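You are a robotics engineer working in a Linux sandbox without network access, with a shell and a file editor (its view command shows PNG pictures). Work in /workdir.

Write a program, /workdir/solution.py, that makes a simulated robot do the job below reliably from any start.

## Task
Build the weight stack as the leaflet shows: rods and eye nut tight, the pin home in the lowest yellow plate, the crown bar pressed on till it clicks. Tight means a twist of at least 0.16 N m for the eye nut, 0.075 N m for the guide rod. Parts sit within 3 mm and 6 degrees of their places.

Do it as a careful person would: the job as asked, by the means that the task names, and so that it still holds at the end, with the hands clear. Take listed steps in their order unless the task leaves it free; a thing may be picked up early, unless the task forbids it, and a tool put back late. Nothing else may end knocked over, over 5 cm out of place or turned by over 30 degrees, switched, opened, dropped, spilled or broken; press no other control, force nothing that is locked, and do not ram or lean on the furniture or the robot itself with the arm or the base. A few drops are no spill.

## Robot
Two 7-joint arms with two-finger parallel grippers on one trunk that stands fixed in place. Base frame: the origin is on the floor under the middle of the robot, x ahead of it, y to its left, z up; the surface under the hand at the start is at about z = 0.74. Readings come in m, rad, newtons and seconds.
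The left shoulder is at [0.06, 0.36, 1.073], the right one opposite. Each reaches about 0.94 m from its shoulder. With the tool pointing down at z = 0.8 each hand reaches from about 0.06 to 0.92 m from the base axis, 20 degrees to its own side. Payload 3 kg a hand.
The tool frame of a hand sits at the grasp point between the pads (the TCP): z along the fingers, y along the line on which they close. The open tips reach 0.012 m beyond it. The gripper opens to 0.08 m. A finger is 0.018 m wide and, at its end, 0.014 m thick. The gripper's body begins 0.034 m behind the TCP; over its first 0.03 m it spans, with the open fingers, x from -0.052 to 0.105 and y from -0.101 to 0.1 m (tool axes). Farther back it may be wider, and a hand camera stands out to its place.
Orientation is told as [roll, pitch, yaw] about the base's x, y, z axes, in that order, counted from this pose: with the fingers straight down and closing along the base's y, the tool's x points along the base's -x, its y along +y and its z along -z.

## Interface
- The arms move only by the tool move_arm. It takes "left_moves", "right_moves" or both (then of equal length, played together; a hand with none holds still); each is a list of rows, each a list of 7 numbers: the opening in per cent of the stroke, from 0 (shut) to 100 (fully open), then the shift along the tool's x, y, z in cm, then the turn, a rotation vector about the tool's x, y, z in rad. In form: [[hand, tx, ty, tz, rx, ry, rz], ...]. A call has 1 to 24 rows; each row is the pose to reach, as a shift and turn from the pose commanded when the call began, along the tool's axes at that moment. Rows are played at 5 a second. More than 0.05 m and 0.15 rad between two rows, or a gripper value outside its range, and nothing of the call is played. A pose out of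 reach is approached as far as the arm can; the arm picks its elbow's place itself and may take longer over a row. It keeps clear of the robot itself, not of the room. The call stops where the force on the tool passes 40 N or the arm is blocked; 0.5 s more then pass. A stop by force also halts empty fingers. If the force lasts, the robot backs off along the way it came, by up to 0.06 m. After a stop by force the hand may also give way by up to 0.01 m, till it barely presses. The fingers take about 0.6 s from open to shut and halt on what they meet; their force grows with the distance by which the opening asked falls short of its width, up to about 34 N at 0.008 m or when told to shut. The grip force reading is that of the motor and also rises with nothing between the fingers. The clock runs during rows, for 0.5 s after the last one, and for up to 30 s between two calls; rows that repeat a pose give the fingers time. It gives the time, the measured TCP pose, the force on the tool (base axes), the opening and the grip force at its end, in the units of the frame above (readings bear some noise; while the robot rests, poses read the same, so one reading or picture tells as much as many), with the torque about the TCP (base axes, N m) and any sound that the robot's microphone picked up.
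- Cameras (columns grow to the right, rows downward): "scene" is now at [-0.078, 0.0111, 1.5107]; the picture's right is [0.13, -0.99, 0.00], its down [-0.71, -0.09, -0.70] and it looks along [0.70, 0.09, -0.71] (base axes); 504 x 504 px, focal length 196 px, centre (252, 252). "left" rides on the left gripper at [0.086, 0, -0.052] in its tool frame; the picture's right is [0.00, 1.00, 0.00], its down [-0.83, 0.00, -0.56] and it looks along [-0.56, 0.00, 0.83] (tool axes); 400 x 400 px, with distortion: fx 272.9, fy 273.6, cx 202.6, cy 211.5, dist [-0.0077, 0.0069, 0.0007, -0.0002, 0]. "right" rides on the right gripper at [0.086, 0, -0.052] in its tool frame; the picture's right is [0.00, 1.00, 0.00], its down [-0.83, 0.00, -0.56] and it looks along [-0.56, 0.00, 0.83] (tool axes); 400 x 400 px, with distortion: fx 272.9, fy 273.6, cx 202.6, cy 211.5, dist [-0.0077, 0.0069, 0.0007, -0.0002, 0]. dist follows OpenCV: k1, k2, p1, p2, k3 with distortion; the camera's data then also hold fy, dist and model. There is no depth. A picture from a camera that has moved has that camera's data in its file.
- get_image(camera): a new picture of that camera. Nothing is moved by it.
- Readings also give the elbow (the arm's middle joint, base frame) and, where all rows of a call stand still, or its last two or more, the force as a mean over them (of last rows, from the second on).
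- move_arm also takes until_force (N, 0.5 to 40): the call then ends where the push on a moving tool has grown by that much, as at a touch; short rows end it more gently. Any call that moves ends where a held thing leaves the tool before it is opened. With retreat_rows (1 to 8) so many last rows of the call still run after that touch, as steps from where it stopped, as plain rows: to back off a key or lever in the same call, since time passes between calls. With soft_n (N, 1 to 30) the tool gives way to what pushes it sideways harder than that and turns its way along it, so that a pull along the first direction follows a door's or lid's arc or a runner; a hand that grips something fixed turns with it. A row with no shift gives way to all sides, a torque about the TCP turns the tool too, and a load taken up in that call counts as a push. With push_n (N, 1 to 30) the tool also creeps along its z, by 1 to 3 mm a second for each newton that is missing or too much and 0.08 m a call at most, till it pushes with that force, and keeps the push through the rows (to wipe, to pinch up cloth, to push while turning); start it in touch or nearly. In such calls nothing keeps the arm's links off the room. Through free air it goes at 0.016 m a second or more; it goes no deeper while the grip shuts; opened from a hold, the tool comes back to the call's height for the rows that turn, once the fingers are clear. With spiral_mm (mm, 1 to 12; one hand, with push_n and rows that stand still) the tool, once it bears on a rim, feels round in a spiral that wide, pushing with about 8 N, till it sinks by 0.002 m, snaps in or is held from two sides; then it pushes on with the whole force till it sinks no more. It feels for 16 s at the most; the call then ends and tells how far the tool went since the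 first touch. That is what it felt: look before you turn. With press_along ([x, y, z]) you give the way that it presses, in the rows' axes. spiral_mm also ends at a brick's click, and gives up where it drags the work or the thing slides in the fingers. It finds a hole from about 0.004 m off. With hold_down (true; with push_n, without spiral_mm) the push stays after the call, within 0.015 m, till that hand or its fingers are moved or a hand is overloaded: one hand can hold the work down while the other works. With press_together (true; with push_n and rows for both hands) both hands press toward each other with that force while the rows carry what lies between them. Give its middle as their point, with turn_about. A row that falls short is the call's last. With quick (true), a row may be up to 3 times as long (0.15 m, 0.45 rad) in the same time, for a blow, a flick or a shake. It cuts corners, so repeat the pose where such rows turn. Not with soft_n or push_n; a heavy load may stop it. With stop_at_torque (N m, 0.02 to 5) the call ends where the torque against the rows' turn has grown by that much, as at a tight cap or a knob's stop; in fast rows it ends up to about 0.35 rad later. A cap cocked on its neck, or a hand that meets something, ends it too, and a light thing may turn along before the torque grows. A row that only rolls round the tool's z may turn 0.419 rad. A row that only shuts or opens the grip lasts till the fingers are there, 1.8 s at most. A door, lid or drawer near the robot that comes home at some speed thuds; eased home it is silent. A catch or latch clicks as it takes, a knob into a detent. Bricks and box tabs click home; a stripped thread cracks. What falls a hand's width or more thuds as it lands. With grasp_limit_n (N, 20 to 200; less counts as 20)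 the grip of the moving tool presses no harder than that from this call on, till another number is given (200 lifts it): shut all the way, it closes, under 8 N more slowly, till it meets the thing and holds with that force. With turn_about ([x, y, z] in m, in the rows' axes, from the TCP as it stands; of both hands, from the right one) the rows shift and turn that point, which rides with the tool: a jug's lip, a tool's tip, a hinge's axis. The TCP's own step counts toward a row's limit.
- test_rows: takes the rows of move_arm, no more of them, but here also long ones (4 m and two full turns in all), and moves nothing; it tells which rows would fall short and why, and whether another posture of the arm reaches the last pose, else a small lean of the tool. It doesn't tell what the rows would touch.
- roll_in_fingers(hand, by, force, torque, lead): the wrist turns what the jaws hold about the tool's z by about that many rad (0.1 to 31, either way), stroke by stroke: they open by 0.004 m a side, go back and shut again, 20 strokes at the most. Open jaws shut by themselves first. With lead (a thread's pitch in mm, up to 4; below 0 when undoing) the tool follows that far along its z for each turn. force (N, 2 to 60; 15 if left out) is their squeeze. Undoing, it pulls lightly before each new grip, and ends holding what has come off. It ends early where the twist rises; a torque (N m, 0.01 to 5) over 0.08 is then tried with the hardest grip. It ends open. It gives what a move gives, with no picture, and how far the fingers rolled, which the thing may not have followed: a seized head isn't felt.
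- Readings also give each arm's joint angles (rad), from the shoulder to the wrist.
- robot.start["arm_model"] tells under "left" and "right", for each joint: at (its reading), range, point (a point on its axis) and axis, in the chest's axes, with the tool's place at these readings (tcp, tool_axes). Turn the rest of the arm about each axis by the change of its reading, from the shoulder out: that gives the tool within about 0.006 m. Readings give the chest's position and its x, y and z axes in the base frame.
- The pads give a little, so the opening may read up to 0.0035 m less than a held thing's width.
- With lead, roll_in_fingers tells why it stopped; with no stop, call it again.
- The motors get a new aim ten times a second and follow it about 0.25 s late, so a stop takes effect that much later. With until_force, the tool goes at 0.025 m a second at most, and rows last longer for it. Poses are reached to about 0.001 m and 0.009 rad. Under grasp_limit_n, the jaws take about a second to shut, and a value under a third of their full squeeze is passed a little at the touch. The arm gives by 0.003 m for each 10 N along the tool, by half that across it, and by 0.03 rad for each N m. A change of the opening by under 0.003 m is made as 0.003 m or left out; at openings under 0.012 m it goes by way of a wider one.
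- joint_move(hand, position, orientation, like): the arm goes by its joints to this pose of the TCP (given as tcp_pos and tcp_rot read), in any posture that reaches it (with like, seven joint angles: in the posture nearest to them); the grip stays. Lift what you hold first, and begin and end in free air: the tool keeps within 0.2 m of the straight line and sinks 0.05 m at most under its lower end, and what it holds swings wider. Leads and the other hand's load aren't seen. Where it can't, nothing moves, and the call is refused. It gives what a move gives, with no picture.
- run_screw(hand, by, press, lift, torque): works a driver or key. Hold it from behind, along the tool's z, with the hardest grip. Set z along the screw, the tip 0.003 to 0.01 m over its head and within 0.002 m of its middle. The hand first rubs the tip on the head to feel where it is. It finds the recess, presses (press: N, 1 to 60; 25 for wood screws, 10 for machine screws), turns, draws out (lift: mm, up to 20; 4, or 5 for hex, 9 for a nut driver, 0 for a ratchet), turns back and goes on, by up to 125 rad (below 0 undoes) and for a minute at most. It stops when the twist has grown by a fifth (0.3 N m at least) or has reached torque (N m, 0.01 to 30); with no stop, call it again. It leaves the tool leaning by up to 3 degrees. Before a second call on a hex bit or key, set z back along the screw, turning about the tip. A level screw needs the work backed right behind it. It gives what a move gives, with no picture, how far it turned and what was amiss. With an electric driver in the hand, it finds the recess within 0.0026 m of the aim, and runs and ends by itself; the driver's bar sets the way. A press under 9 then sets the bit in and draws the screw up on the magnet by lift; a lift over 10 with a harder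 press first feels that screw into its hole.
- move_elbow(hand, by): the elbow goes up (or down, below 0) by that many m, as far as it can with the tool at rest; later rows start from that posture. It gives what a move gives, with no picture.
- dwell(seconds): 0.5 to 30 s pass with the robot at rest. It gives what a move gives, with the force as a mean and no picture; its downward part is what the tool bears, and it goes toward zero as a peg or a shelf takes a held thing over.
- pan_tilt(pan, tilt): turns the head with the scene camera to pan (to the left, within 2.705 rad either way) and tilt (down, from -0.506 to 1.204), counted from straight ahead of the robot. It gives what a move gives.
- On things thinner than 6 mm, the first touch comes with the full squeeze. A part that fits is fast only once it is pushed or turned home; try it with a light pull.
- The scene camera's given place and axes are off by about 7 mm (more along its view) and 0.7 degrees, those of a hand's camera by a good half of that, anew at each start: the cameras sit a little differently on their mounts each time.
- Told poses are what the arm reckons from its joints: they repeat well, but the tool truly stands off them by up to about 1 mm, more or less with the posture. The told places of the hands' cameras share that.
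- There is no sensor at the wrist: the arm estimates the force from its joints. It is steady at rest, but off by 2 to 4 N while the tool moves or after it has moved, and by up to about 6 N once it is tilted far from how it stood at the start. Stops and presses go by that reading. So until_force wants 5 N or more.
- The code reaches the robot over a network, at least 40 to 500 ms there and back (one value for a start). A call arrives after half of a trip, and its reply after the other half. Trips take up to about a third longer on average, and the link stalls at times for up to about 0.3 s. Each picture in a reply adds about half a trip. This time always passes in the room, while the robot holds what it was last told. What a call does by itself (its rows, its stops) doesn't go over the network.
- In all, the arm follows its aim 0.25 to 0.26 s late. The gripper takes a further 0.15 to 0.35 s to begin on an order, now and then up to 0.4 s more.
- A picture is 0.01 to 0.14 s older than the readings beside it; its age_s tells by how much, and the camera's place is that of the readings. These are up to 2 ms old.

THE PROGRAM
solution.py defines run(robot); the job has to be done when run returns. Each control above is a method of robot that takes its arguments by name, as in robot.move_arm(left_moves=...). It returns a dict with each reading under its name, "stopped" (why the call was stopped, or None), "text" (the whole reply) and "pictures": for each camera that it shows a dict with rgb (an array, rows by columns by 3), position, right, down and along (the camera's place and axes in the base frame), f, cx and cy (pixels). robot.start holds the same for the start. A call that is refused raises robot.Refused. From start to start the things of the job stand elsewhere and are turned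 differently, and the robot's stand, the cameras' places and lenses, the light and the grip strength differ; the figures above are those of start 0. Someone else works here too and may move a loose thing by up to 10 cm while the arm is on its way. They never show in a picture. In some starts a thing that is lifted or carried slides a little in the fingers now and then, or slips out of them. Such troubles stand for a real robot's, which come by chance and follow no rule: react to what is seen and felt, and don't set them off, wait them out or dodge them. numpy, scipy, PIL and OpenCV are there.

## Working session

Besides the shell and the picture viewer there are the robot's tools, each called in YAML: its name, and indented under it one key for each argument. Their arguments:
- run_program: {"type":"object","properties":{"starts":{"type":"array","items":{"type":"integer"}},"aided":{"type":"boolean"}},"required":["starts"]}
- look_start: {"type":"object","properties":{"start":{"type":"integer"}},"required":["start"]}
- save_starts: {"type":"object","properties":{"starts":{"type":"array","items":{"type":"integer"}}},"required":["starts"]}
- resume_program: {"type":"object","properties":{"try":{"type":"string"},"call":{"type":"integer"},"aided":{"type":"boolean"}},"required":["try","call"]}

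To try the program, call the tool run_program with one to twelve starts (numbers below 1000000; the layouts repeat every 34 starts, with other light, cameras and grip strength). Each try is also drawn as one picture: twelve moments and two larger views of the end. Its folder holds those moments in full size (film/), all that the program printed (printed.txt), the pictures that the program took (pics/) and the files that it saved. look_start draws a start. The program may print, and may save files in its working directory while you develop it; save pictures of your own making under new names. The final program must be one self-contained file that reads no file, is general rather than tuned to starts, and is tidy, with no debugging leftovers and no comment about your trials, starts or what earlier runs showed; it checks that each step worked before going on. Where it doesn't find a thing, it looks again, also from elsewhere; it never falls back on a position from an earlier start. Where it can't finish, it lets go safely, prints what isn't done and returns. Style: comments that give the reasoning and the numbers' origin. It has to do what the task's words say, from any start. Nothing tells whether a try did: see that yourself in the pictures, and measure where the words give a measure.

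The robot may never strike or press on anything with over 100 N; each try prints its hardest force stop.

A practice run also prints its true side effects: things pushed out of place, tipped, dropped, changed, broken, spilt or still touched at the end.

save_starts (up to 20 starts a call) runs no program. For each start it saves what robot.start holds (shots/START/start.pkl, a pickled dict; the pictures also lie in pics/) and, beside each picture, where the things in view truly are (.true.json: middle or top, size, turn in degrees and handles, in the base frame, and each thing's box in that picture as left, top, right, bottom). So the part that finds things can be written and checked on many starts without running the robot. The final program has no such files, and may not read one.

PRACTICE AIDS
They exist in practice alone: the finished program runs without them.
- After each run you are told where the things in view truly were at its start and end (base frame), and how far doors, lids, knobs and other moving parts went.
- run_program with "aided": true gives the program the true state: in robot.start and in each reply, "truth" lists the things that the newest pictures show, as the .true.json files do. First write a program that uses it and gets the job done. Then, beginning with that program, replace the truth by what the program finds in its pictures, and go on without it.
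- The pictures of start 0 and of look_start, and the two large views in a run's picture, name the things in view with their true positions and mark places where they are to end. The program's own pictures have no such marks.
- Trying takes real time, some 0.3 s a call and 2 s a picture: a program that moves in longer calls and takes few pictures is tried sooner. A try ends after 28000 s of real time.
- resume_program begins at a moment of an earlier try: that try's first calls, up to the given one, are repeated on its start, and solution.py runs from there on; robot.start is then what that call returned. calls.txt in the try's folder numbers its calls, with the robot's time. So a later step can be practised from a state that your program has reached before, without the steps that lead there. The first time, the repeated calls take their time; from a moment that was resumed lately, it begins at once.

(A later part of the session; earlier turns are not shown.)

```bash
cd /workdir && ls && ls src && wc -l src/*.py && cat mk.sh
```

```text
__pycache__
dbg.py
dev.py
exp1.py
exp2.py
exp3.py
exp4.py
exp5.py
exp6.py
exp7.py
exp8.py
exp9.py
extra.py
fix0.pkl
geo0.py
geo1.py
geo2.py
geo3.py
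geo4.py
geo5.py
geo6.py
h0.py
mk.sh
mkexp.sh
mont.py
pics
runs
shots
show.py
sim.py
solution.py
src
start0
tmp
tools.py
w0.py
a_geometry.py
b_parts.py
c_vision.py
d_kinematics.py
e_arm.py
f_motion.py
g_finding.py
h_planning.py
i_bench.py
j_handling.py
k_fitting.py
l_steps.py
    84 src/a_geometry.py
   217 src/b_parts.py
   249 src/c_vision.py
   157 src/d_kinematics.py
   168 src/e_arm.py
   107 src/f_motion.py
   300 src/g_finding.py
   166 src/h_planning.py
   208 src/i_bench.py
   215 src/j_handling.py
   107 src/k_fitting.py
   394 src/l_steps.py
  2372 total
#!/bin/bash
# ./mk.sh [run checkpoint [stop]]  -> dev solution.py
cd /workdir; R=None
if [ -n "$1" ] && [ "$1" != "-" ]; then F=$(ls -d /workdir/runs/$1*/ck$(printf %02d $2).pkl); R="'$F'"; python3 -c "import pickle;d=pickle.load(open('$F','rb'));print('try','$F'.split('/')[3],'call',d['call'],'step',d['step'])"; fi
(cat src/*.py dbg.py; echo "RESUME=$R"; echo "STOP=${3:-99}"; cat extra.py 2>/dev/null) > solution.py; python3 -m py_compile solution.py
```

```bash
cd /workdir && cat runs/034_start1/log.txt | cut -c1-260 | head -150
```

```text
[658 0s v-1] --- step 15 pin
[662 1682s v0] confirm pin 0.8333 [ 0.358 -0.922  0.   ]
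[674 1705s v1] anchor 0.6098 41 [0.47  0.815 0.746] [-0.0001  0.0001 -0.0029] [0.303 0.125 0.081]
[674 1705s v1] regard pin 0.9474 19 [ 1.6 -0.8 -0.1] [ 0.0001  0.0135 -0.0014] [0.826 0.096 0.765] [0.0097 0.0223 0.0071]
[681 1715s v2] anchor 0.6705 88 [ 0.72   0.327 -0.139] [0.0001 0.0004 0.0058] [0.2059 0.0963 0.0558]
[681 1715s v2] hanging 0.7391 [-0.0203  0.0004 -0.0029] [-0.0007 -0.1366 -0.0099]
[688 1728s v2]    !! move_arm stopped in row 14 (right hand): touch
[688 1728s v2] pin push [-0.538  0.015 -0.388] [-2.5 -2.3  2.8]
[689 1730s v2]    !! move_arm stopped in row 4 (right hand): touch
[689 1730s v2] pin push [-0.2472 -0.0069 -0.2963] [-4.1 -3.   3.3]
[690 1732s v2]    !! move_arm stopped in row 6 (right hand): touch
[690 1732s v2] pin push [ 0.359 -0.069 -0.416] [-6.9 -3.6  4.2]
[691 1734s v2]    !! move_arm stopped in row 7 (right hand): touch
[691 1734s v2] pin push [ 0.752 -0.081 -0.329] [-4.8 -3.7  4.4]
[695 1741s v3] anchor 0.7241 116 [ 0.36  -0.309 -0.224] [-0.0007  0.0001  0.0013] [0.153  0.0862 0.2066]
[695 1741s v3] locate pin 1 25 [ 1.4  1.9 -1.7] [-0.     -0.0064  0.0007] [0.94  0.75  0.687] 1
[697 1745s v4] anchor 0.7845 116 [ 0.436  0.291 -0.19 ] [-0.0017  0.002   0.0027] [0.1552 0.0969 0.1821]
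[697 1745s v4] locate pin 1 27 [ 0.749  1.229 -1.323] [-0.0001 -0.0077 -0.0241] [0.938 0.485 0.629] 1
[699 1747s v4] === checkpoint 18 call 699 cpu 2 q3 -0.157 -0.187
[699 1747s v4] --- step 16 nut
[707 1766s v7] confirm nut 0.56265044 [ 0.075 -0.749  0.506]
[717 1791s v8] pass 0.6226 [ 2.4 -0.4  0.8] [-0.0238 -0.0126  0.0275]
[729 1815s v8]    !! move_elbow right hand out of reach, approached as far as the arm can: row 1
[729 1815s v8] elbow right -0.2205 2.616 [-0.0005  0.0027  0.0004]
[734 1827s v9] anchor 0.7083 168 [ 0.316  0.213 -0.324] [ 0.0017 -0.0013  0.0007] [0.0621 0.038  0.0888]
[736 1834s v10] anchor 0.7662 154 [ 1.286  0.747 -1.156] [-0.0002 -0.004  -0.0025] [0.185 0.44  0.221]
[736 1834s v10] regard nut 0.7429 70 [ 1.008  0.164 -0.875] [0.0127 0.0107 0.0088] [0.2814 0.1937 0.152 ] [0.0056 0.0087 0.0087]
[738 1841s v10]    !! move_elbow right hand out of reach, approached as far as the arm can: row 1
[738 1841s v10] elbow right 0.1681 0.314 [ 0.0002 -0.0008 -0.    ]
[742 1849s v10]    !! move_arm stopped in row 5 (left hand): touch
[742 1849s v10] touch nut [0.7 0.1 2. ] [1.8 1.1 0.2]
[743 1859s v10]    !! move_arm the left tool went since the first touch: [-0.0008, 0.0024, -0.0034] | stopped in row 2 (left hand): it sank and bears again, or is held from two sides; the commanded pose is now the measured one
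[744 1860s v10]    !! move_arm stopped in row 3 (left hand): touch
[744 1860s v10] touch nut [ 0.3  1.9 -1.7] [ 1.6  1.6 -0.1]
[745 1864s v10] nut turned [2.1 0.9 7.7] [ 6.1 -0.6  5. ]
[746 1866s v10]    !! move_arm stopped in row 6 (left hand): touch
[751 1874s v10] ring 2.272 0.0065 [ 1.3 -0.2 -0.1] [-0.5 -0.2 46.1] 1.258
[758 1888s v10] ring 2.268 0.0065 [-0.2  0.   0.4] [ 0.4 -0.1 46.1] 1.258
[765 1900s v10] ring 2.265 0.0065 [ 1.8  0.2 -0.1] [-0.   0.1 45.8] 1.265
[772 1913s v10] ring 2.264 0.0062 [ 3.4 -0.4  0.7] [ 0.3 -0.1 45.8] 1.276
[779 1926s v10] ring 2.271 0.0062 [ 2.  -0.5  0.3] [-0.2  0.1 45.5] 1.3
[786 1939s v10] ring 2.266 0.006 [ 2.8  0.3 -0.7] [-0.1  0.1 46.2] 1.297
[793 1952s v10] ring 2.266 0.006 [ 2.3 -0.5  0.8] [ 0.2  0.1 46.1] 1.302
[800 1965s v10] ring 2.27 0.006 [ 3.3 -1.  -0.5] [-0.3 -0.1 45.7] 1.316
[807 1978s v10] ring 2.266 0.006 [ 2.5 -0.6 -0.1] [-0.3  0.2 45.9] 1.318
[814 1991s v10] ring 2.267 0.006 [2.6 0.2 1.6] [-0.2  0.1 46. ] 1.319
[821 2004s v10] ring 2.266 0.006 [ 2.9 -1.  -0.3] [-0.   0.4 45.7] 1.335
[828 2017s v10] ring 2.263 0.006 [ 3.7 -0.8 -0.2] [ 0.1  0.4 46. ] 1.347
[829 2024s v10]    !! roll_in_fingers fingers rolled: 1.396 | strokes: 2
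[829 2024s v10] roll 2.263 1.393 0.8695 0 0.013 -0.03117
[833 2030s v10] ring 0.8695 0.0062 [1.5 2.7 0.6] [-0.1  0.5 36.8] 0.033
[834 2042s v10]    !! roll_in_fingers fingers rolled: 0.384 | strokes: 2 | stopped: the twist at the wrist rose to the torque asked for
[834 2042s v10] roll 0.8695 1.5 0.3475 1 0.0135 -0.04017
[835 2054s v10]    !! roll_in_fingers fingers rolled: 0.035 | strokes: 2 | stopped: the twist at the wrist rose to the torque asked for
[835 2054s v10] roll 0.3475 0.2 0.2245 2 0.0135 -0.04007
[839 2060s v11] anchor 0.7037 189 [-0.2    0.866  0.027] [ 0.0012 -0.0015  0.002 ] [0.1775 0.1361 0.0764]
[839 2060s v11] locate nut 0.8929 56 [-0.1 -2.5 -1. ] [-0.0134 -0.0107  0.241 ] [1.202 1.025 0.377] 0.8929
[841 2065s v12] anchor 0.8135 193 [-0.367 -0.318 -0.036] [ 0.0009 -0.0006 -0.    ] [0.1687 0.0771 0.0661]
[841 2065s v12] locate nut 0.8214 56 [ 1.6 -3.2 -0.2] [0.0071 0.0054 0.2247] [0.279 1.208 0.317] 0.8214
[841 2065s v12] TROUBLE nut it is not seen at its place
[845 2071s v13] anchor 0.7447 188 [-0.796  0.504  0.127] [ 0.0021 -0.0024  0.0016] [0.1882 0.1336 0.0737]
[845 2071s v13] locate nut 0.8571 56 [-1.2 -3.1 -0.7] [-0.003   0.0019  0.2499] [1.165 1.086 0.374] 0.6071
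[847 2075s v14] anchor 0.8187 193 [-0.541 -0.447  0.269] [ 0.0009 -0.0006  0.0002] [0.1702 0.0774 0.0668]
[847 2075s v14] locate nut 0.8036 56 [ 2.  -4.6 -0.1] [0.0062 0.0112 0.2333] [0.244 1.146 0.317] 0.8036
[853 2089s v14] ring 0.2334 0.0065 [3.8 1.7 1.8] [ 0.3  0.2 37. ] -0.456
[854 2100s v14]    !! roll_in_fingers fingers rolled: 0.035 | strokes: 2 | stopped: the twist at the wrist rose to the torque asked for
[854 2100s v14] roll 0.2334 1.103 0.2115 1 0.0135 -0.04017
[855 2112s v14]    !! roll_in_fingers fingers rolled: 0.017 | strokes: 2 | stopped: the twist at the wrist rose to the torque asked for
[855 2112s v14] roll 0.2115 0.2 0.2165 2 0.0135 -0.04017
[859 2119s v15] anchor 0.7725 189 [-0.36   0.768  0.158] [ 0.0021 -0.0009  0.0028] [0.1857 0.1334 0.072 ]
[859 2119s v15] locate nut 0.8909 55 [-0.322 -0.864 -1.135] [0.0103 0.0242 0.2369] [1.193 1.119 0.385] 0.8909
[861 2122s v15] === checkpoint 19 call 861 cpu 7 q3 0.653 0.312
[861 2122s v15] --- step 17 buffer
[863 2126s v16] confirm buffer 0.9677 [ 0.386 -0.416  0.   ]
[873 2142s v18] anchor 0.8694 245 [0.325 0.558 0.036] [-0.0005  0.0001 -0.0017] [0.0481 0.0395 0.1321]
[873 2142s v18] regard buffer 0.8075 46 [-2.8 -1.6  0.4] [-0.0018 -0.0413 -0.    ] [0.306 0.083 0.241] [0.0065 0.0076 0.01  ]
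[879 2152s v18]    !! move_arm stopped in row 8 (left hand): touch
[879 2152s v18] caught buffer [0.0004 0.0007 0.0256] [ 0.2  2.8 -1. ]
[880 2156s v18]    !! move_arm the left tool went since the first touch: [-0.0015, 0.0006, -0.0005] | stopped in row 2 (left hand): it sank and bears again, or is held from two sides; the commanded pose is now the measured one
[881 2158s v18]    !! move_arm stopped in row 3 (left hand): touch
[881 2158s v18] caught buffer [-0.0006  0.001   0.0251] [ 1.6  1.2 -2. ]
[882 2165s v18]    !! move_arm the left tool went since the first touch: [0.0002, -0.0019, -0.0367] | stopped in row 2 (left hand): it sank and bears again, or is held from two sides; the commanded pose is now the measured one
[887 2173s v19] anchor 0.855 131 [-0.095  0.562  0.032] [0.0012 0.0005 0.0021] [0.1769 0.1024 0.1056]
[887 2173s v19] locate buffer 1 20 [ 0.564  0.464 -0.358] [ 0.0067 -0.0121 -0.    ] [0.818 1.13  0.436] 1
[889 2176s v19] === checkpoint 20 call 889 cpu 8 q3 0.55 0.311
[889 2176s v19] --- step 18 buffer
[892 2184s v20] confirm buffer 0.9565 [ 0.041 -0.301  0.   ]
[903 2202s v22] anchor 0.8795 224 [0.31  0.009 0.035] [-0.0001  0.0017 -0.0021] [0.0532 0.0401 0.1552]
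[903 2202s v22] regard buffer 0.6333 48 [-0.068 -0.11  -0.38 ] [ 0.001  -0.0452  0.    ] [0.2734 0.0851 0.2331] [0.0083 0.0075 0.01  ]
[909 2213s v22]    !! move_arm stopped in row 7 (right hand): touch
[909 2213s v22] caught buffer [ 0.0001 -0.0001  0.0264] [ 0.8 -1.2 -0.1]
[910 2218s v22]    !! move_arm the right tool went since the first touch: [0.0, 0.0005, -0.035] | stopped in row 2 (right hand): it sank and bears again, or is held from two sides; the commanded pose is now the measured one
[915 2226s v23] anchor 0.8819 127 [-0.2531 -0.0208 -0.0614] [-0.001  -0.0029  0.0008] [0.1727 0.1033 0.1029]
[915 2226s v23] locate buffer 1 21 [-0.51   0.967 -0.344] [ 0.0056  0.007  -0.    ] [0.777 1.155 0.456] 1
[917 2229s v23] === checkpoint 21 call 917 cpu 9 q3 -0.075 0.663
[917 2229s v23] --- step 19 crown
[919 2231s v24] confirm crown 0.8636 [-2.1 -2.3  0. ]
[928 2245s v26] anchor 0.9268 41 [ 0.205  0.398 -0.078] [-0.0001 -0.     -0.0004] [0.0701 0.1174 0.1663]
[928 2245s v26] regard crown 0.8558 104 [-0.1605 -0.0224 -0.0542] [-0.0034 -0.0054 -0.0037] [0.0393 0.0418 0.0521] [0.0063 0.0012 0.0007]
[933 2254s v26]    !! move_arm stopped in row 6 (right hand): touch
[933 2254s v26] crown push [ 0.157 -0.028  1.241] [ 0.4 -0.8  0.9]
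[934 2256s v26]    !! move_arm stopped in row 7 (right hand): touch
[934 2256s v26] crown push [0.157 0.172 1.241] [0.6 0.2 0.5]
[935 2259s v26]    !! move_arm heard: snap | stopped in row 9 (right hand): touch
[935 2259s v26] crown push [-0.143  -0.0283  0.2412] [-1.1 -1.7 -0.3]
[936 2262s v26]    !! move_arm stopped in row 11 (right hand): touch
[936 2262s v26] crown push [-0.1193 -0.0605  0.1419] [ 0.4 -0.7  0. ]
[940 2268s v27] anchor 0.8115 122 [ 0.221 -0.606 -0.086] [-0.0009 -0.0007 -0.0008] [0.393 0.251 0.534]
[940 2268s v27] locate crown 0.8203 128 [-1.7  1.5 -0.6] [0.0291 0.0057 0.0154] [0.466 0.812 0.286] 0.8203
[942 2270s v27] === checkpoint 22 call 942 cpu 10 q3 -0.075 0.328
```

```bash
cd /workdir && cat src/a_geometry.py src/b_parts.py
```

```text
import copy
import functools
import heapq
import itertools

import cv2
import numpy as np
from scipy.spatial.transform import Rotation

# ----------------------------------------------------------------------------------------------
# Poses are 4 x 4 matrices. Lengths are metres, angles radians.
# ----------------------------------------------------------------------------------------------
MM = 0.001
EX, EY, EZ = np.eye(3)
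DOWN = np.diag([-1.0, 1.0, -1.0])  # the tool's axes at roll = pitch = yaw = 0


def pose(p=(0, 0, 0), R=None):
    T = np.eye(4)
    T[:3, 3] = p
    if R is not None:
        T[:3, :3] = R
    return T


def rot(vector):
    return cv2.Rodrigues(np.array(vector, float))[0]


def rotvec(R):
    return Rotation.from_matrix(R[:3, :3]).as_rotvec()


def shift(x=0.0, y=0.0, z=0.0):
    return pose((x, y, z))


def turn(x=0.0, y=0.0, z=0.0):
    return pose(R=rot((x, y, z)))


def inv(T):
    return pose(-T[:3, :3].T @ T[:3, 3], T[:3, :3].T)


def apply(T, points):
    return np.asarray(points, float) @ T[:3, :3].T + T[:3, 3]


def unit(v):
    v = np.asarray(v, float)
    return v / np.maximum(np.linalg.norm(v, axis=-1, keepdims=True), 1e-12)


def norm(v):
    return float(np.linalg.norm(v))


def wrap(angle, period=2 * np.pi):
    return (angle + period / 2) % period - period / 2


def flat(x, y, z, yaw=0.0):
    return pose((x, y, z), rot(yaw * EZ))


def yaw_of(T):
    return float(np.arctan2(T[1, 0], T[0, 0]))


def frame(p, z, x_hint):
    """The pose at p with the given z axis and its x axis as near to x_hint as may be."""
    z = unit(z)
    y = unit(np.cross(z, x_hint))
    return pose(p, np.column_stack([np.cross(y, z), y, z]))


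def tool_pose(p, yaw=0.0, pitch=0.0, roll=0.0):
    return pose(p, rot(yaw * EZ) @ rot(pitch * EY) @ rot(roll * EX) @ DOWN)


def nudge(T, d):
    """T moved by d[:3] and turned by d[3:], both in its own axes."""
    return T @ pose(d[:3], rot(d[3:]))
# ----------------------------------------------------------------------------------------------
# The parts. Sizes were measured by fitting these models to pictures from several sides.
# ----------------------------------------------------------------------------------------------
class Solid:
    """A convex box or cylinder (about its z) in a part's frame: hides edges, and is an obstacle."""

    def __init__(self, T, half, round_=False):
        self.T, self.half, self.round = T, np.array(half, float), round_

    def moved(self, T):
        return Solid(T @ self.T, self.half, self.round)

    def distance(self, points):
        q = np.abs(apply(inv(self.T), points))
        if self.round:
            d = np.stack([np.hypot(q[..., 0], q[..., 1]) - self.half[0], q[..., 2] - self.half[2]], -1)
        else:
            d = q - self.half
        return np.linalg.norm(np.maximum(d, 0), axis=-1) + np.minimum(d.max(-1), 0)

    def hides(self, eye, points, grow):
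        """Whether the sight lines from eye to the points pass through the solid grown by `grow`."""
        back = inv(self.T)
        o = apply(back, eye)
        d = apply(back, points) - o
        d[np.abs(d) < 1e-9] = 1e-9
        half = self.half + grow
        a, b = (-half - o) / d, (half - o) / d
        near, far = np.minimum(a, b).max(-1), np.maximum(a, b).min(-1)
        if self.round:
            A, B = (d[:, :2] ** 2).sum(-1), d[:, :2] @ o[:2]
            disc = B * B - A * (o[:2] @ o[:2] - half[0] ** 2)
            root = np.sqrt(np.maximum(disc, 0))
            near = np.maximum(near, (-B - root) / A)
            far = np.where(disc > 0, np.minimum(far, (-B + root) / A), -1)
        return (far > np.maximum(near, 0)) & (near < 1)


def box(size, centre=(0, 0, 0)):
    return Solid(pose(centre), np.array(size) / 2)


def cylinder(radius, z0, z1, x=0.0, y=0.0):
    return Solid(shift(x, y, (z0 + z1) / 2), (radius, radius, abs(z1 - z0) / 2), True)


# An edge list is an array of rows: point (3), tangent (3), weight.
def line(a, b, n, weight=1.0):
    a, b = np.array(a, float), np.array(b, float)
    t = (np.arange(n)[:, None] + 0.5) / n
    return np.hstack([a + (b - a) * t, np.tile(unit(b - a), (n, 1)), np.full((n, 1), weight)])


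def circle(centre, radius, n, u=EX, v=EY, weight=1.0):
    a = (np.arange(n)[:, None] + 0.5) * 2 * np.pi / n
    return np.hstack([centre + radius * (np.cos(a) * u + np.sin(a) * v),
                      np.cos(a) * v - np.sin(a) * u, np.full((n, 1), weight)])


def box_edges(size, eye, step, weight=1.0):
    """Edges of the faces turned to the eye; a face seen nearly edge-on gives no clean second edge."""
    half = np.array(size) / 2
    out = []
    for k in range(3):
        i, j = (k + 1) % 3, (k + 2) % 3
        for si, sj in itertools.product((-1, 1), repeat=2):
            a = np.zeros(3)
            a[i], a[j] = si * half[i], sj * half[j]
            sight = unit(eye - a)
            facing = np.array([si * sight[i], sj * sight[j]])
            if facing.max() > 0.1 and size[k] > 1.5 * step:
                e = np.eye(3)[k] * (half[k] - 1.5 * MM)
                out.append(line(a - e, a + e, int(size[k] / step), weight))
    return out


def outline(radius, z0, z1, eye, n, weight=1.0):
    """The two straight outline edges of a cylinder about z."""
    far = max(np.hypot(eye[0], eye[1]), radius * 1.01)
    mid, half = np.arctan2(eye[1], eye[0]), np.arccos(radius / far)
    sides = [radius * np.array([np.cos(a), np.sin(a), 0]) for a in (mid - half, mid + half)]
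    return [line(s + z0 * EZ, s + z1 * EZ, n, weight) for s in sides]


def rim(radius, z, eye, n, side, weight=1.0):
    """The arc of a cylinder's end rim (side +1: its upper end) that lies on the outline."""
    c = circle(z * EZ, radius, n, weight=weight)
    wall_seen = (c[:, :2] * (eye[:2] - c[:, :2])).sum(-1) > 0
    end_seen = side * (eye[2] - z) > 0
    return c[wall_seen != end_seen]


class Bar:
    """A flat bar with holes through it, x along its length; the origin is its middle."""

    def __init__(self, size, holes, cross_hole=None, step=5 * MM):
        self.size, self.holes, self.cross_hole, self.step = np.array(size), holes, cross_hole, step
        self.solids = [box(size)]

    def edges(self, eye):
        out = box_edges(self.size, eye, self.step)
        top = np.sign(eye[2]) * self.size[2] / 2
        if abs(eye[2]) - abs(top) > 0.2 * norm(eye):
            out += [circle((x, 0, top), r, 20) for x, r in self.holes]
        side = np.sign(eye[1]) * self.size[1] / 2
        if self.cross_hole and abs(eye[1]) - abs(side) > 0.4 * norm(eye):
            out.append(circle((0, side, 0), self.cross_hole, 12, EX, EZ))
        return np.vstack(out) if out else np.zeros((0, 7))


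class Base(Bar):
    """The foot plate: x along the line of the rods, the yellow FRONT stripe on its -y side."""

    def edges(self, eye):
        y, z = STRIPE - self.size[1] / 2, self.size[2] / 2
        return np.vstack([super().edges(eye), line((-0.095, y, z), (0.095, y, z), 20)])


class Turned:
    """A part turned about its z, from (radius, z0, z1) steps, each end chamfered or not."""

    def __init__(self, steps, rims, faces=(), step=3 * MM):
        self.steps, self.rims, self.faces, self.step = steps, rims, faces, step
        self.solids = [cylinder(*s) for s in steps]

    def edges(self, eye):
        out = []
        for radius, z0, z1 in self.steps:
            n = int(np.clip((z1 - z0) / self.step, 3, 30))
            out += outline(radius, z0 + 1.5 * MM, z1 - 1.5 * MM, eye, n)
        out += [rim(r, z, eye, n, side) for r, z, side, n in self.rims]
        out += [circle(z * EZ, r, n, weight=w) for r, z, side, n, w in self.faces
                if side * (eye[2] - z) > 0.2 * norm(eye - z * EZ)]
        return np.vstack(out)


PITCH = 45 * MM  # from the stack's middle to each guide rod
STRIPE = 5 * MM
BASE = Base((0.200, 0.110, 0.018), [(-PITCH, 4.2 * MM), (PITCH, 4.2 * MM)], step=8 * MM)
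PLATE = Bar((0.130, 0.036, 0.012), [(-PITCH, 6.4 * MM), (0, 6.4 * MM), (PITCH, 6.4 * MM)], 3 * MM)
CROWN = Bar((0.140, 0.032, 0.012), [(-PITCH, 4.45 * MM), (0, 4.9 * MM), (PITCH, 4.45 * MM)])
# The rod's origin is its top: spigot, shaft, threaded stud.
ROD_LENGTH = 0.243
ROD = Turned([(4 * MM, -0.012, 0), (6 * MM, -0.232, -0.012), (4 * MM, -ROD_LENGTH, -0.232)],
             [(3.3 * MM, 0, 1, 16), (5.4 * MM, -0.0122, 1, 20)], step=2.5 * MM)
ROD_TOP = Turned([(4 * MM, -0.012, 0), (6 * MM, -0.06, -0.012)], ROD.rims, step=2 * MM)
BUFFER = Turned([(0.015, -0.007, 0.007)], [(0.0145, 0.0062, 1, 40), (0.0145, -0.0062, -1, 40)],
                [(6.4 * MM, 0.0066, 1, 20, 0.7), (6.4 * MM, -0.0066, -1, 20, 0.7)])


class Group:
    """Several of the shapes above, each at its place in one part's frame."""

    def __init__(self, *members):
        self.members = members
        self.solids = [s.moved(T) for shape, T in members for s in shape.solids]

    def edges(self, eye):
        out = []
        for shape, T in self.members:
            e = shape.edges(apply(inv(T), eye))
            out.append(np.hstack([apply(T, e[:, :3]), e[:, 3:6] @ T[:3, :3].T, e[:, 6:]]))
        return np.vstack(out)


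class Ring:
    """A ring of round wire in its frame's x-z plane."""

    def __init__(self, radius, wire):
        self.radius, self.wire = radius, wire
        self.solids = []

    def edges(self, eye):
        c = circle(np.zeros(3), self.radius, 32, EX, EZ)
        c = c[c[:, 2] > -0.7 * self.radius]  # the foot of the ring runs into the collar
        aside = self.wire * unit(np.cross(c[:, 3:6], eye - c[:, :3]))
        return np.vstack([np.hstack([c[:, :3] + s * aside, c[:, 3:]]) for s in (-1, 1)])


HERE = np.eye(4)
# The head plate's origin is the middle of its plate; the stud stands on it, the stem hangs from it.
HEAD = Group((Bar((0.130, 0.036, 0.014), [(-PITCH, 6.4 * MM), (PITCH, 6.4 * MM)]), HERE),
             (Turned([(4 * MM, 0.007, 0.019)], [(3.3 * MM, 0.019, 1, 12)]), HERE),
             (Turned([(6 * MM, -0.131, -0.007)], []), HERE))
# The two fixtures stand with their origins on the table.
STAND = Group((Turned([(0.0115, 0.02, 0.129)], []), HERE))
STAND.solids += [box((0.044, 0.044, 0.014), (0, 0, 0.007)), box((0.084, 0.024, 0.008), (0, 0, 0.004))]
HOLDER = Group((Bar((0.100, 0.036, 0.060), [(-0.030, 7 * MM), (0.030, 7 * MM)]), shift(z=0.03)))
HOLDER.solids.append(box((0.140, 0.024, 0.008), (0, 0, 0.004)))
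RACKED = [shift(x=x, z=0.255) for x in (-0.030, 0.030)]  # where the rods stand in their holder
PERCHED = shift(z=0.136)  # where the head plate rests in its stand
# Tipped by 64.5 degrees it stands on one end and the tip of its stem, and a hand can let go of it.
TRIPOD = shift(z=0.0617) @ turn(y=np.radians(64.5))
FULL_STAND = Group((STAND, HERE), (HEAD, PERCHED))
FULL_HOLDER = Group((HOLDER, HERE), *[(ROD, T) for T in RACKED])
# The pin's frame is as it lies, like the bars': z up, x from the middle of its knob to its tip.
PIN_TIP = 0.051
PIN = Group((Turned([(0.0105, -0.011, 0.011), (2.4 * MM, 0.011, PIN_TIP)],
                    [(0.0102, 0.011, 1, 24), (0.0102, -0.011, -1, 24)]), turn(y=np.pi / 2)))
# The nut's origin is the middle of its collar, z toward the ring, y square to the ring's plane.
COLLAR, RING_AT = 0.007, 0.023
NUT = Group((Turned([(0.010, -COLLAR, COLLAR)], [(9.7 * MM, -COLLAR, -1, 24)], [(4 * MM, -COLLAR, -1, 12, 1.0)]), HERE),
            (Ring(0.013, 3 * MM), shift(z=RING_AT)))
NUT.bulk = NUT.solids + [box((0.032, 0.006, 0.032), (0, 0, RING_AT))]
# It stands on its collar, or lies on collar and ring, tipped by 104 degrees.
NUT_RESTS = [shift(z=COLLAR), shift(z=0.0114) @ turn(x=np.radians(104))]

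# Where the leaflet puts each part, in the base plate's frame.
ROD_PLACES = [shift(x, 0, 0.241) for x in (PITCH, -PITCH)]
LOW_BUFFERS = [shift(x, 0, 0.016) for x in (PITCH, -PITCH)]
COLOURS = ["red"] * 4 + ["yellow"] * 3 + ["green"] * 3
PLATE_PLACES = [shift(z=0.029 + 0.012 * k) for k in range(10)]
HEAD_PLACE = shift(z=0.150)
PIN_PLACE = PLATE_PLACES[COLOURS.index("yellow")] @ shift(y=-0.029) @ turn(z=np.pi / 2)
NUT_PLACE = shift(z=0.157 + COLLAR)
HIGH_BUFFERS = [shift(x, 0, 0.164) for x in (PITCH, -PITCH)]
CROWN_PLACE = shift(z=0.235)
```

```bash
cd /workdir && cat src/e_arm.py src/f_motion.py
```

```text
# ----------------------------------------------------------------------------------------------
# The arms
# ----------------------------------------------------------------------------------------------
STROKE = 0.08


def between(A, B, t):
    return pose(A[:3, 3] + t * (B[:3, 3] - A[:3, 3]), A[:3, :3] @ rot(t * rotvec(inv(A) @ B)))


def ramp(A, B, step, angle=0.14):
    """Poses from A (left out) to B, no more than step and angle apart."""
    n = max(1, int(np.ceil(max(norm(B[:3, 3] - A[:3, 3]) / step, norm(rotvec(inv(A) @ B)) / angle))))
    return [between(A, B, k / n) for k in range(1, n + 1)]


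def apart(A, B):
    """One number for how far two poses differ; a radian counts as 0.1 m."""
    return norm(A[:3, 3] - B[:3, 3]) + 0.1 * norm(rotvec(inv(A) @ B))


class Trouble(Exception):
    """A move did not go as planned; the step is begun again."""


class Arm:
    def __init__(self, robot, side):
        self.robot, self.side = robot, side
        self.sign = 1 if side == "left" else -1
        self.chain = Chain(robot.start, side)
        self.fix = HERE  # corrects the camera's mount
        self.bias = np.zeros(3)  # brings this arm's reckoning into line with the other's
        self.wood = None
        self.grip = STROKE  # the opening asked for
        self.thing, self.held = None, None  # what the hand holds, and its pose in the tool's frame
        self.way_out = None  # in a tight place: the pose to which the hand can back out straight
        self.clicked = False
        self.read(robot.start)
        self.aim = self.T  # the pose commanded last: rows count from it

    @property
    def load(self):
        return [s.moved(self.held) for s in self.thing.bulk] if self.thing else []

    def read(self, reply):
        key = self.side + "_"
        roll, pitch, yaw = reply[key + "tcp_rot"]
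        self.T = tool_pose(reply[key + "tcp_pos"] + self.bias, yaw, pitch, roll)
        self.q = np.array(reply[key + "joint angles"])
        self.opening, self.squeeze = reply[key + "gripper_width"], reply[key + "grasp_force"]
        self.force, self.torque = np.array(reply[key + "force"]), np.array(reply[key + "wrist_torque"])
        self.text = reply["text"]
        self.clicked |= "snap" in self.text or "click" in self.text
        return reply

    def rows(self, poses):
        percent = float(np.clip(self.grip / STROKE * 100, 0, 100))
        steps = [inv(self.aim) @ P for P in poses]
        return [[percent, *map(float, D[:3, 3] * 100), *map(float, rotvec(D))] for D in steps]

    def play(self, poses, **options):
        """Play poses as rows. False if a touch or twist that was asked for ended them."""
        feeling = {"until_force", "stop_at_torque", "spiral_mm"} & set(options)
        while poses:
            n = 1
            while n < min(24, len(poses)) and norm(rotvec(inv(self.aim) @ poses[n])) < 3.0:
                n += 1
            stopped = self.read(self.robot.move_arm(**{self.side + "_moves": self.rows(poses[:n])}, **options))["stopped"]
            played, poses = [self.aim] + poses[:n], poses[n:]
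            short = "out of reach" in self.text
            if "on the row's line" in self.text:
                line_ = [between(A, B, t) for A, B in zip(played, played[1:]) for t in np.linspace(0, 1, 12)]
                self.aim = min(line_, key=lambda P: apart(P, self.T))
            elif stopped or short or "push_n" in options or "soft_n" in options:
                self.aim = self.T
            else:
                self.aim = played[-1]
            if short or "left the tool" in self.text or (stopped and not feeling):
                raise Trouble(f"{self.side} arm: {stopped or 'a pose was out of reach'}")
            if stopped:
                return False
        return True

    def go(self, target, step=0.045, hold=1, **options):
        return self.play(ramp(self.aim, target, step) + [target] * hold, **options)

    def by(self, d, step=0.02, hold=0, **options):
        return self.go(pose(d) @ self.aim, step, hold, **options)

    def feel(self, target, force=8, step=0.005):
        """Move slowly to target. False if the tool met something on the way."""
        return self.go(target, step, until_force=force)

    def settle(self, target, within=0.3 * MM, point=(0, 0, 0)):
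        """Joint friction leaves the tool up to 1 mm short: aim beyond by what that point of it misses."""
        self.go(target, 0.015, hold=2)
        for _ in range(3):
            missing = apply(target, point) - apply(self.T, point)
            if norm(missing) < within:
                return
            self.by(0.8 * missing, hold=2)

    def jaws(self, opening):
        self.grip = opening
        self.play([self.aim] * 2)

    def take(self, thing, squeeze=0.0):
        """Shut the jaws on the thing; they bring its middle onto their own."""
        self.jaws(squeeze)
        self.thing, self.held = thing, inv(self.T) @ thing.T

    def release(self, opening):
        if self.thing:
            self.thing.T = self.T @ self.held
        self.thing = None
        self.jaws(opening)

    def leave(self, to=None, **options):
        """Back out without turning. False if a touch that was asked for ended that."""
        self.way_out = self.way_out if to is None else to
        if self.way_out is not None and self.by(self.way_out[:3, 3] - self.aim[:3, 3], **options):
            self.way_out = None
        return self.way_out is None

    def roll(self, by, torque):
        """Screw in what is between the jaws (the threads are M8, pitch 1.25 mm). True once it is that tight."""
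        self.read(self.robot.roll_in_fingers(hand=self.side, by=float(by), force=30, torque=torque, lead=1.25))
        self.aim, self.grip = self.T, self.opening
        return "rose to the torque" in self.text

    def raise_elbow(self):
        """The ways are planned with the elbow over the line from shoulder to wrist, but it drifts aside."""
        points = self.chain.forward(self.q)[1]
        off = (points[3] - points[1]) @ unit(cross(EZ, points[4] - points[1]))
        if abs(off) > 0.08:
            self.read(self.robot.move_elbow(hand=self.side, by=0.2))
            LOG("elbow", self.side, off, self.q[2], (self.T - self.aim)[:3, 3])
            self.aim = self.T

    def look(self):
        picture = self.robot.get_image(camera=self.side)["pictures"][self.side]
        view = View(picture, self.opening, self.bias, self.fix)
        view.wood = self.wood
        return view

    def solids(self):
        return [box(2 * b[3:6], b[:3]).moved(self.T) for b in hand_boxes(self.opening)]

    def holds(self):
        widths = {"rod": (0.012,), "head": (0.036,), "nut": (0.006, 0.020)}.get(self.thing.kind)
        # The pads give, so the opening reads up to 3.5 mm short.
        return self.squeeze > 2 and any(-0.0037 < self.opening - w < 0.002 for w in widths or [KINDS[self.thing.kind].width])

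    def check_hold(self):
        if not self.holds():
            LOG("bad hold", self.thing.kind, self.side, self.opening, self.squeeze, self.T[:3, 3])
            raise Trouble(f"the {self.side} hand does not hold the {self.thing.kind} as it should")

    def without_load(self):
        twin = copy.copy(self)
        twin.thing = None
        return twin

    def points(self):
        """The arm as an obstacle to the other one."""
        balls = [np.append(c[:3] + t * (c[3:6] - c[:3]), c[6])
                 for c in self.chain.capsules(self.q)[0] for t in np.linspace(0, 1, 8)]
        return np.vstack(balls + [cloud(self.solids() + [s.moved(self.T) for s in self.load], 0.012)])
# ----------------------------------------------------------------------------------------------
# What is where, and ways through it
# ----------------------------------------------------------------------------------------------
TABLE = 0.74


class Thing:
    def __init__(self, kind, part, T):
        self.kind, self.part, self.T = kind, part, T
        self.bulk = getattr(part, "bulk", part.solids)
        self.skin = cloud(self.bulk, {"clutter": 0.012, "wall": 0.04}.get(kind, 0.006))
        self.resting = T  # how it lay when it was last picked up
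        self.entered = False  # in its hole or on its rods, so that it can be let go
        self.built = False  # finished, and seen in its place

    def at(self, T):
        """The same thing imagined at another pose."""
        twin = copy.copy(self)
        twin.T = T
        return twin

    @property
    def p(self):
        return self.T[:3, 3]

    @property
    def top(self):
        return self.points()[:, 2].max()

    def solids(self):
        return [s.moved(self.T) for s in self.part.solids]

    def points(self):
        return np.column_stack([apply(self.T, self.skin[:, :3]), self.skin[:, 3]])


class Space:
    """The obstacles as one arm meets them, with its present opening and load."""

    def __init__(self, arm, things, opening=None, load=()):
        self.chain = arm.chain
        self.points = np.vstack([np.zeros((0, 4))] + [t.points() for t in things])
        self.points = self.points[self.points[:, 2] > TABLE + 2 * MM]
        self.opening = arm.opening if opening is None else opening
        self.load = load

    def hand(self, T):
        return hand_clearance(T, self.opening, self.points, TABLE, self.load)

    def clearance(self, q):
        capsules, T = self.chain.capsules(q)
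        return min(self.hand(T), link_clearance(capsules, self.points, TABLE))

    def straight(self, q, target, least=0.0):
        """The posture at the end of a straight move to target, if the arm gets there clear."""
        for T in ramp(self.chain.forward(q)[0], target, 0.02):
            q = self.chain.inverse(T, q)
            if q is None or self.clearance(q) < least:
                return None
        return q

    def sweep(self, a, b, least):
        """Poses on the way from posture a to b with all joints turning evenly, if it is clear."""
        A, B = self.chain.forward(a)[0], self.chain.forward(b)[0]
        n = int(max(norm(A[:3, 3] - B[:3, 3]) / 0.015, np.abs(a - b).max() / 0.1)) + 1
        order = sorted(range(1, n + 1), key=lambda k: -(k & -k))  # coarse first, to fail early
        if any(self.clearance(a + (b - a) * k / n) < least for k in order):
            return None
        return [self.chain.forward(a + (b - a) * k / n)[0] for k in range(1, n + 1)]

    def raised(self, q, z):
        """The posture lifted to the height z, drawn in where the arm's length asks for it."""
        T = self.chain.forward(q)[0]
        if T[2, 3] >= z:
            return q
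        inward = unit((self.chain.points[1] - T[:3, 3]) * (1, 1, 0))
        for drawn in (0, 0.03, 0.07, 0.12):
            up = self.chain.inverse(pose((z - T[2, 3]) * EZ + drawn * inward) @ T, q)
            if up is not None:
                return up
        return None

    def route(self, a, b):
        """Poses from posture a to b: direct, else over the things in between."""
        ends = [min(0, self.clearance(q) - 0.001) for q in (a, b)]
        for z in (0, 0.86, 0.94, 1.05, 1.13, 1.26):
            stops = [a, self.raised(a, z), self.raised(b, z), b]
            if any(q is None for q in stops):
                continue
            legs = []
            least = [ends[0], min(ends[0] * (stops[1] is a), ends[1] * (stops[2] is b)), ends[1]]
            for k in (1, 0, 2):
                legs.append([] if stops[k] is stops[k + 1] else self.sweep(stops[k], stops[k + 1], least[k]))
                if legs[-1] is None:
                    break
            else:
                return legs[1] + legs[0] + legs[2]
        return None


def thinned(start, poses, step=0.045, angle=0.135):
    """As few of the poses as keep each row within the robot's limits."""
    out = [start]
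    for T, ahead in zip(poses, poses[1:] + [None]):
        if ahead is None or norm(ahead[:3, 3] - out[-1][:3, 3]) > step or norm(rotvec(inv(out[-1]) @ ahead)) > angle:
            out += ramp(out[-1], T, step + 0.002, angle + 0.005)
    return out[1:]
```

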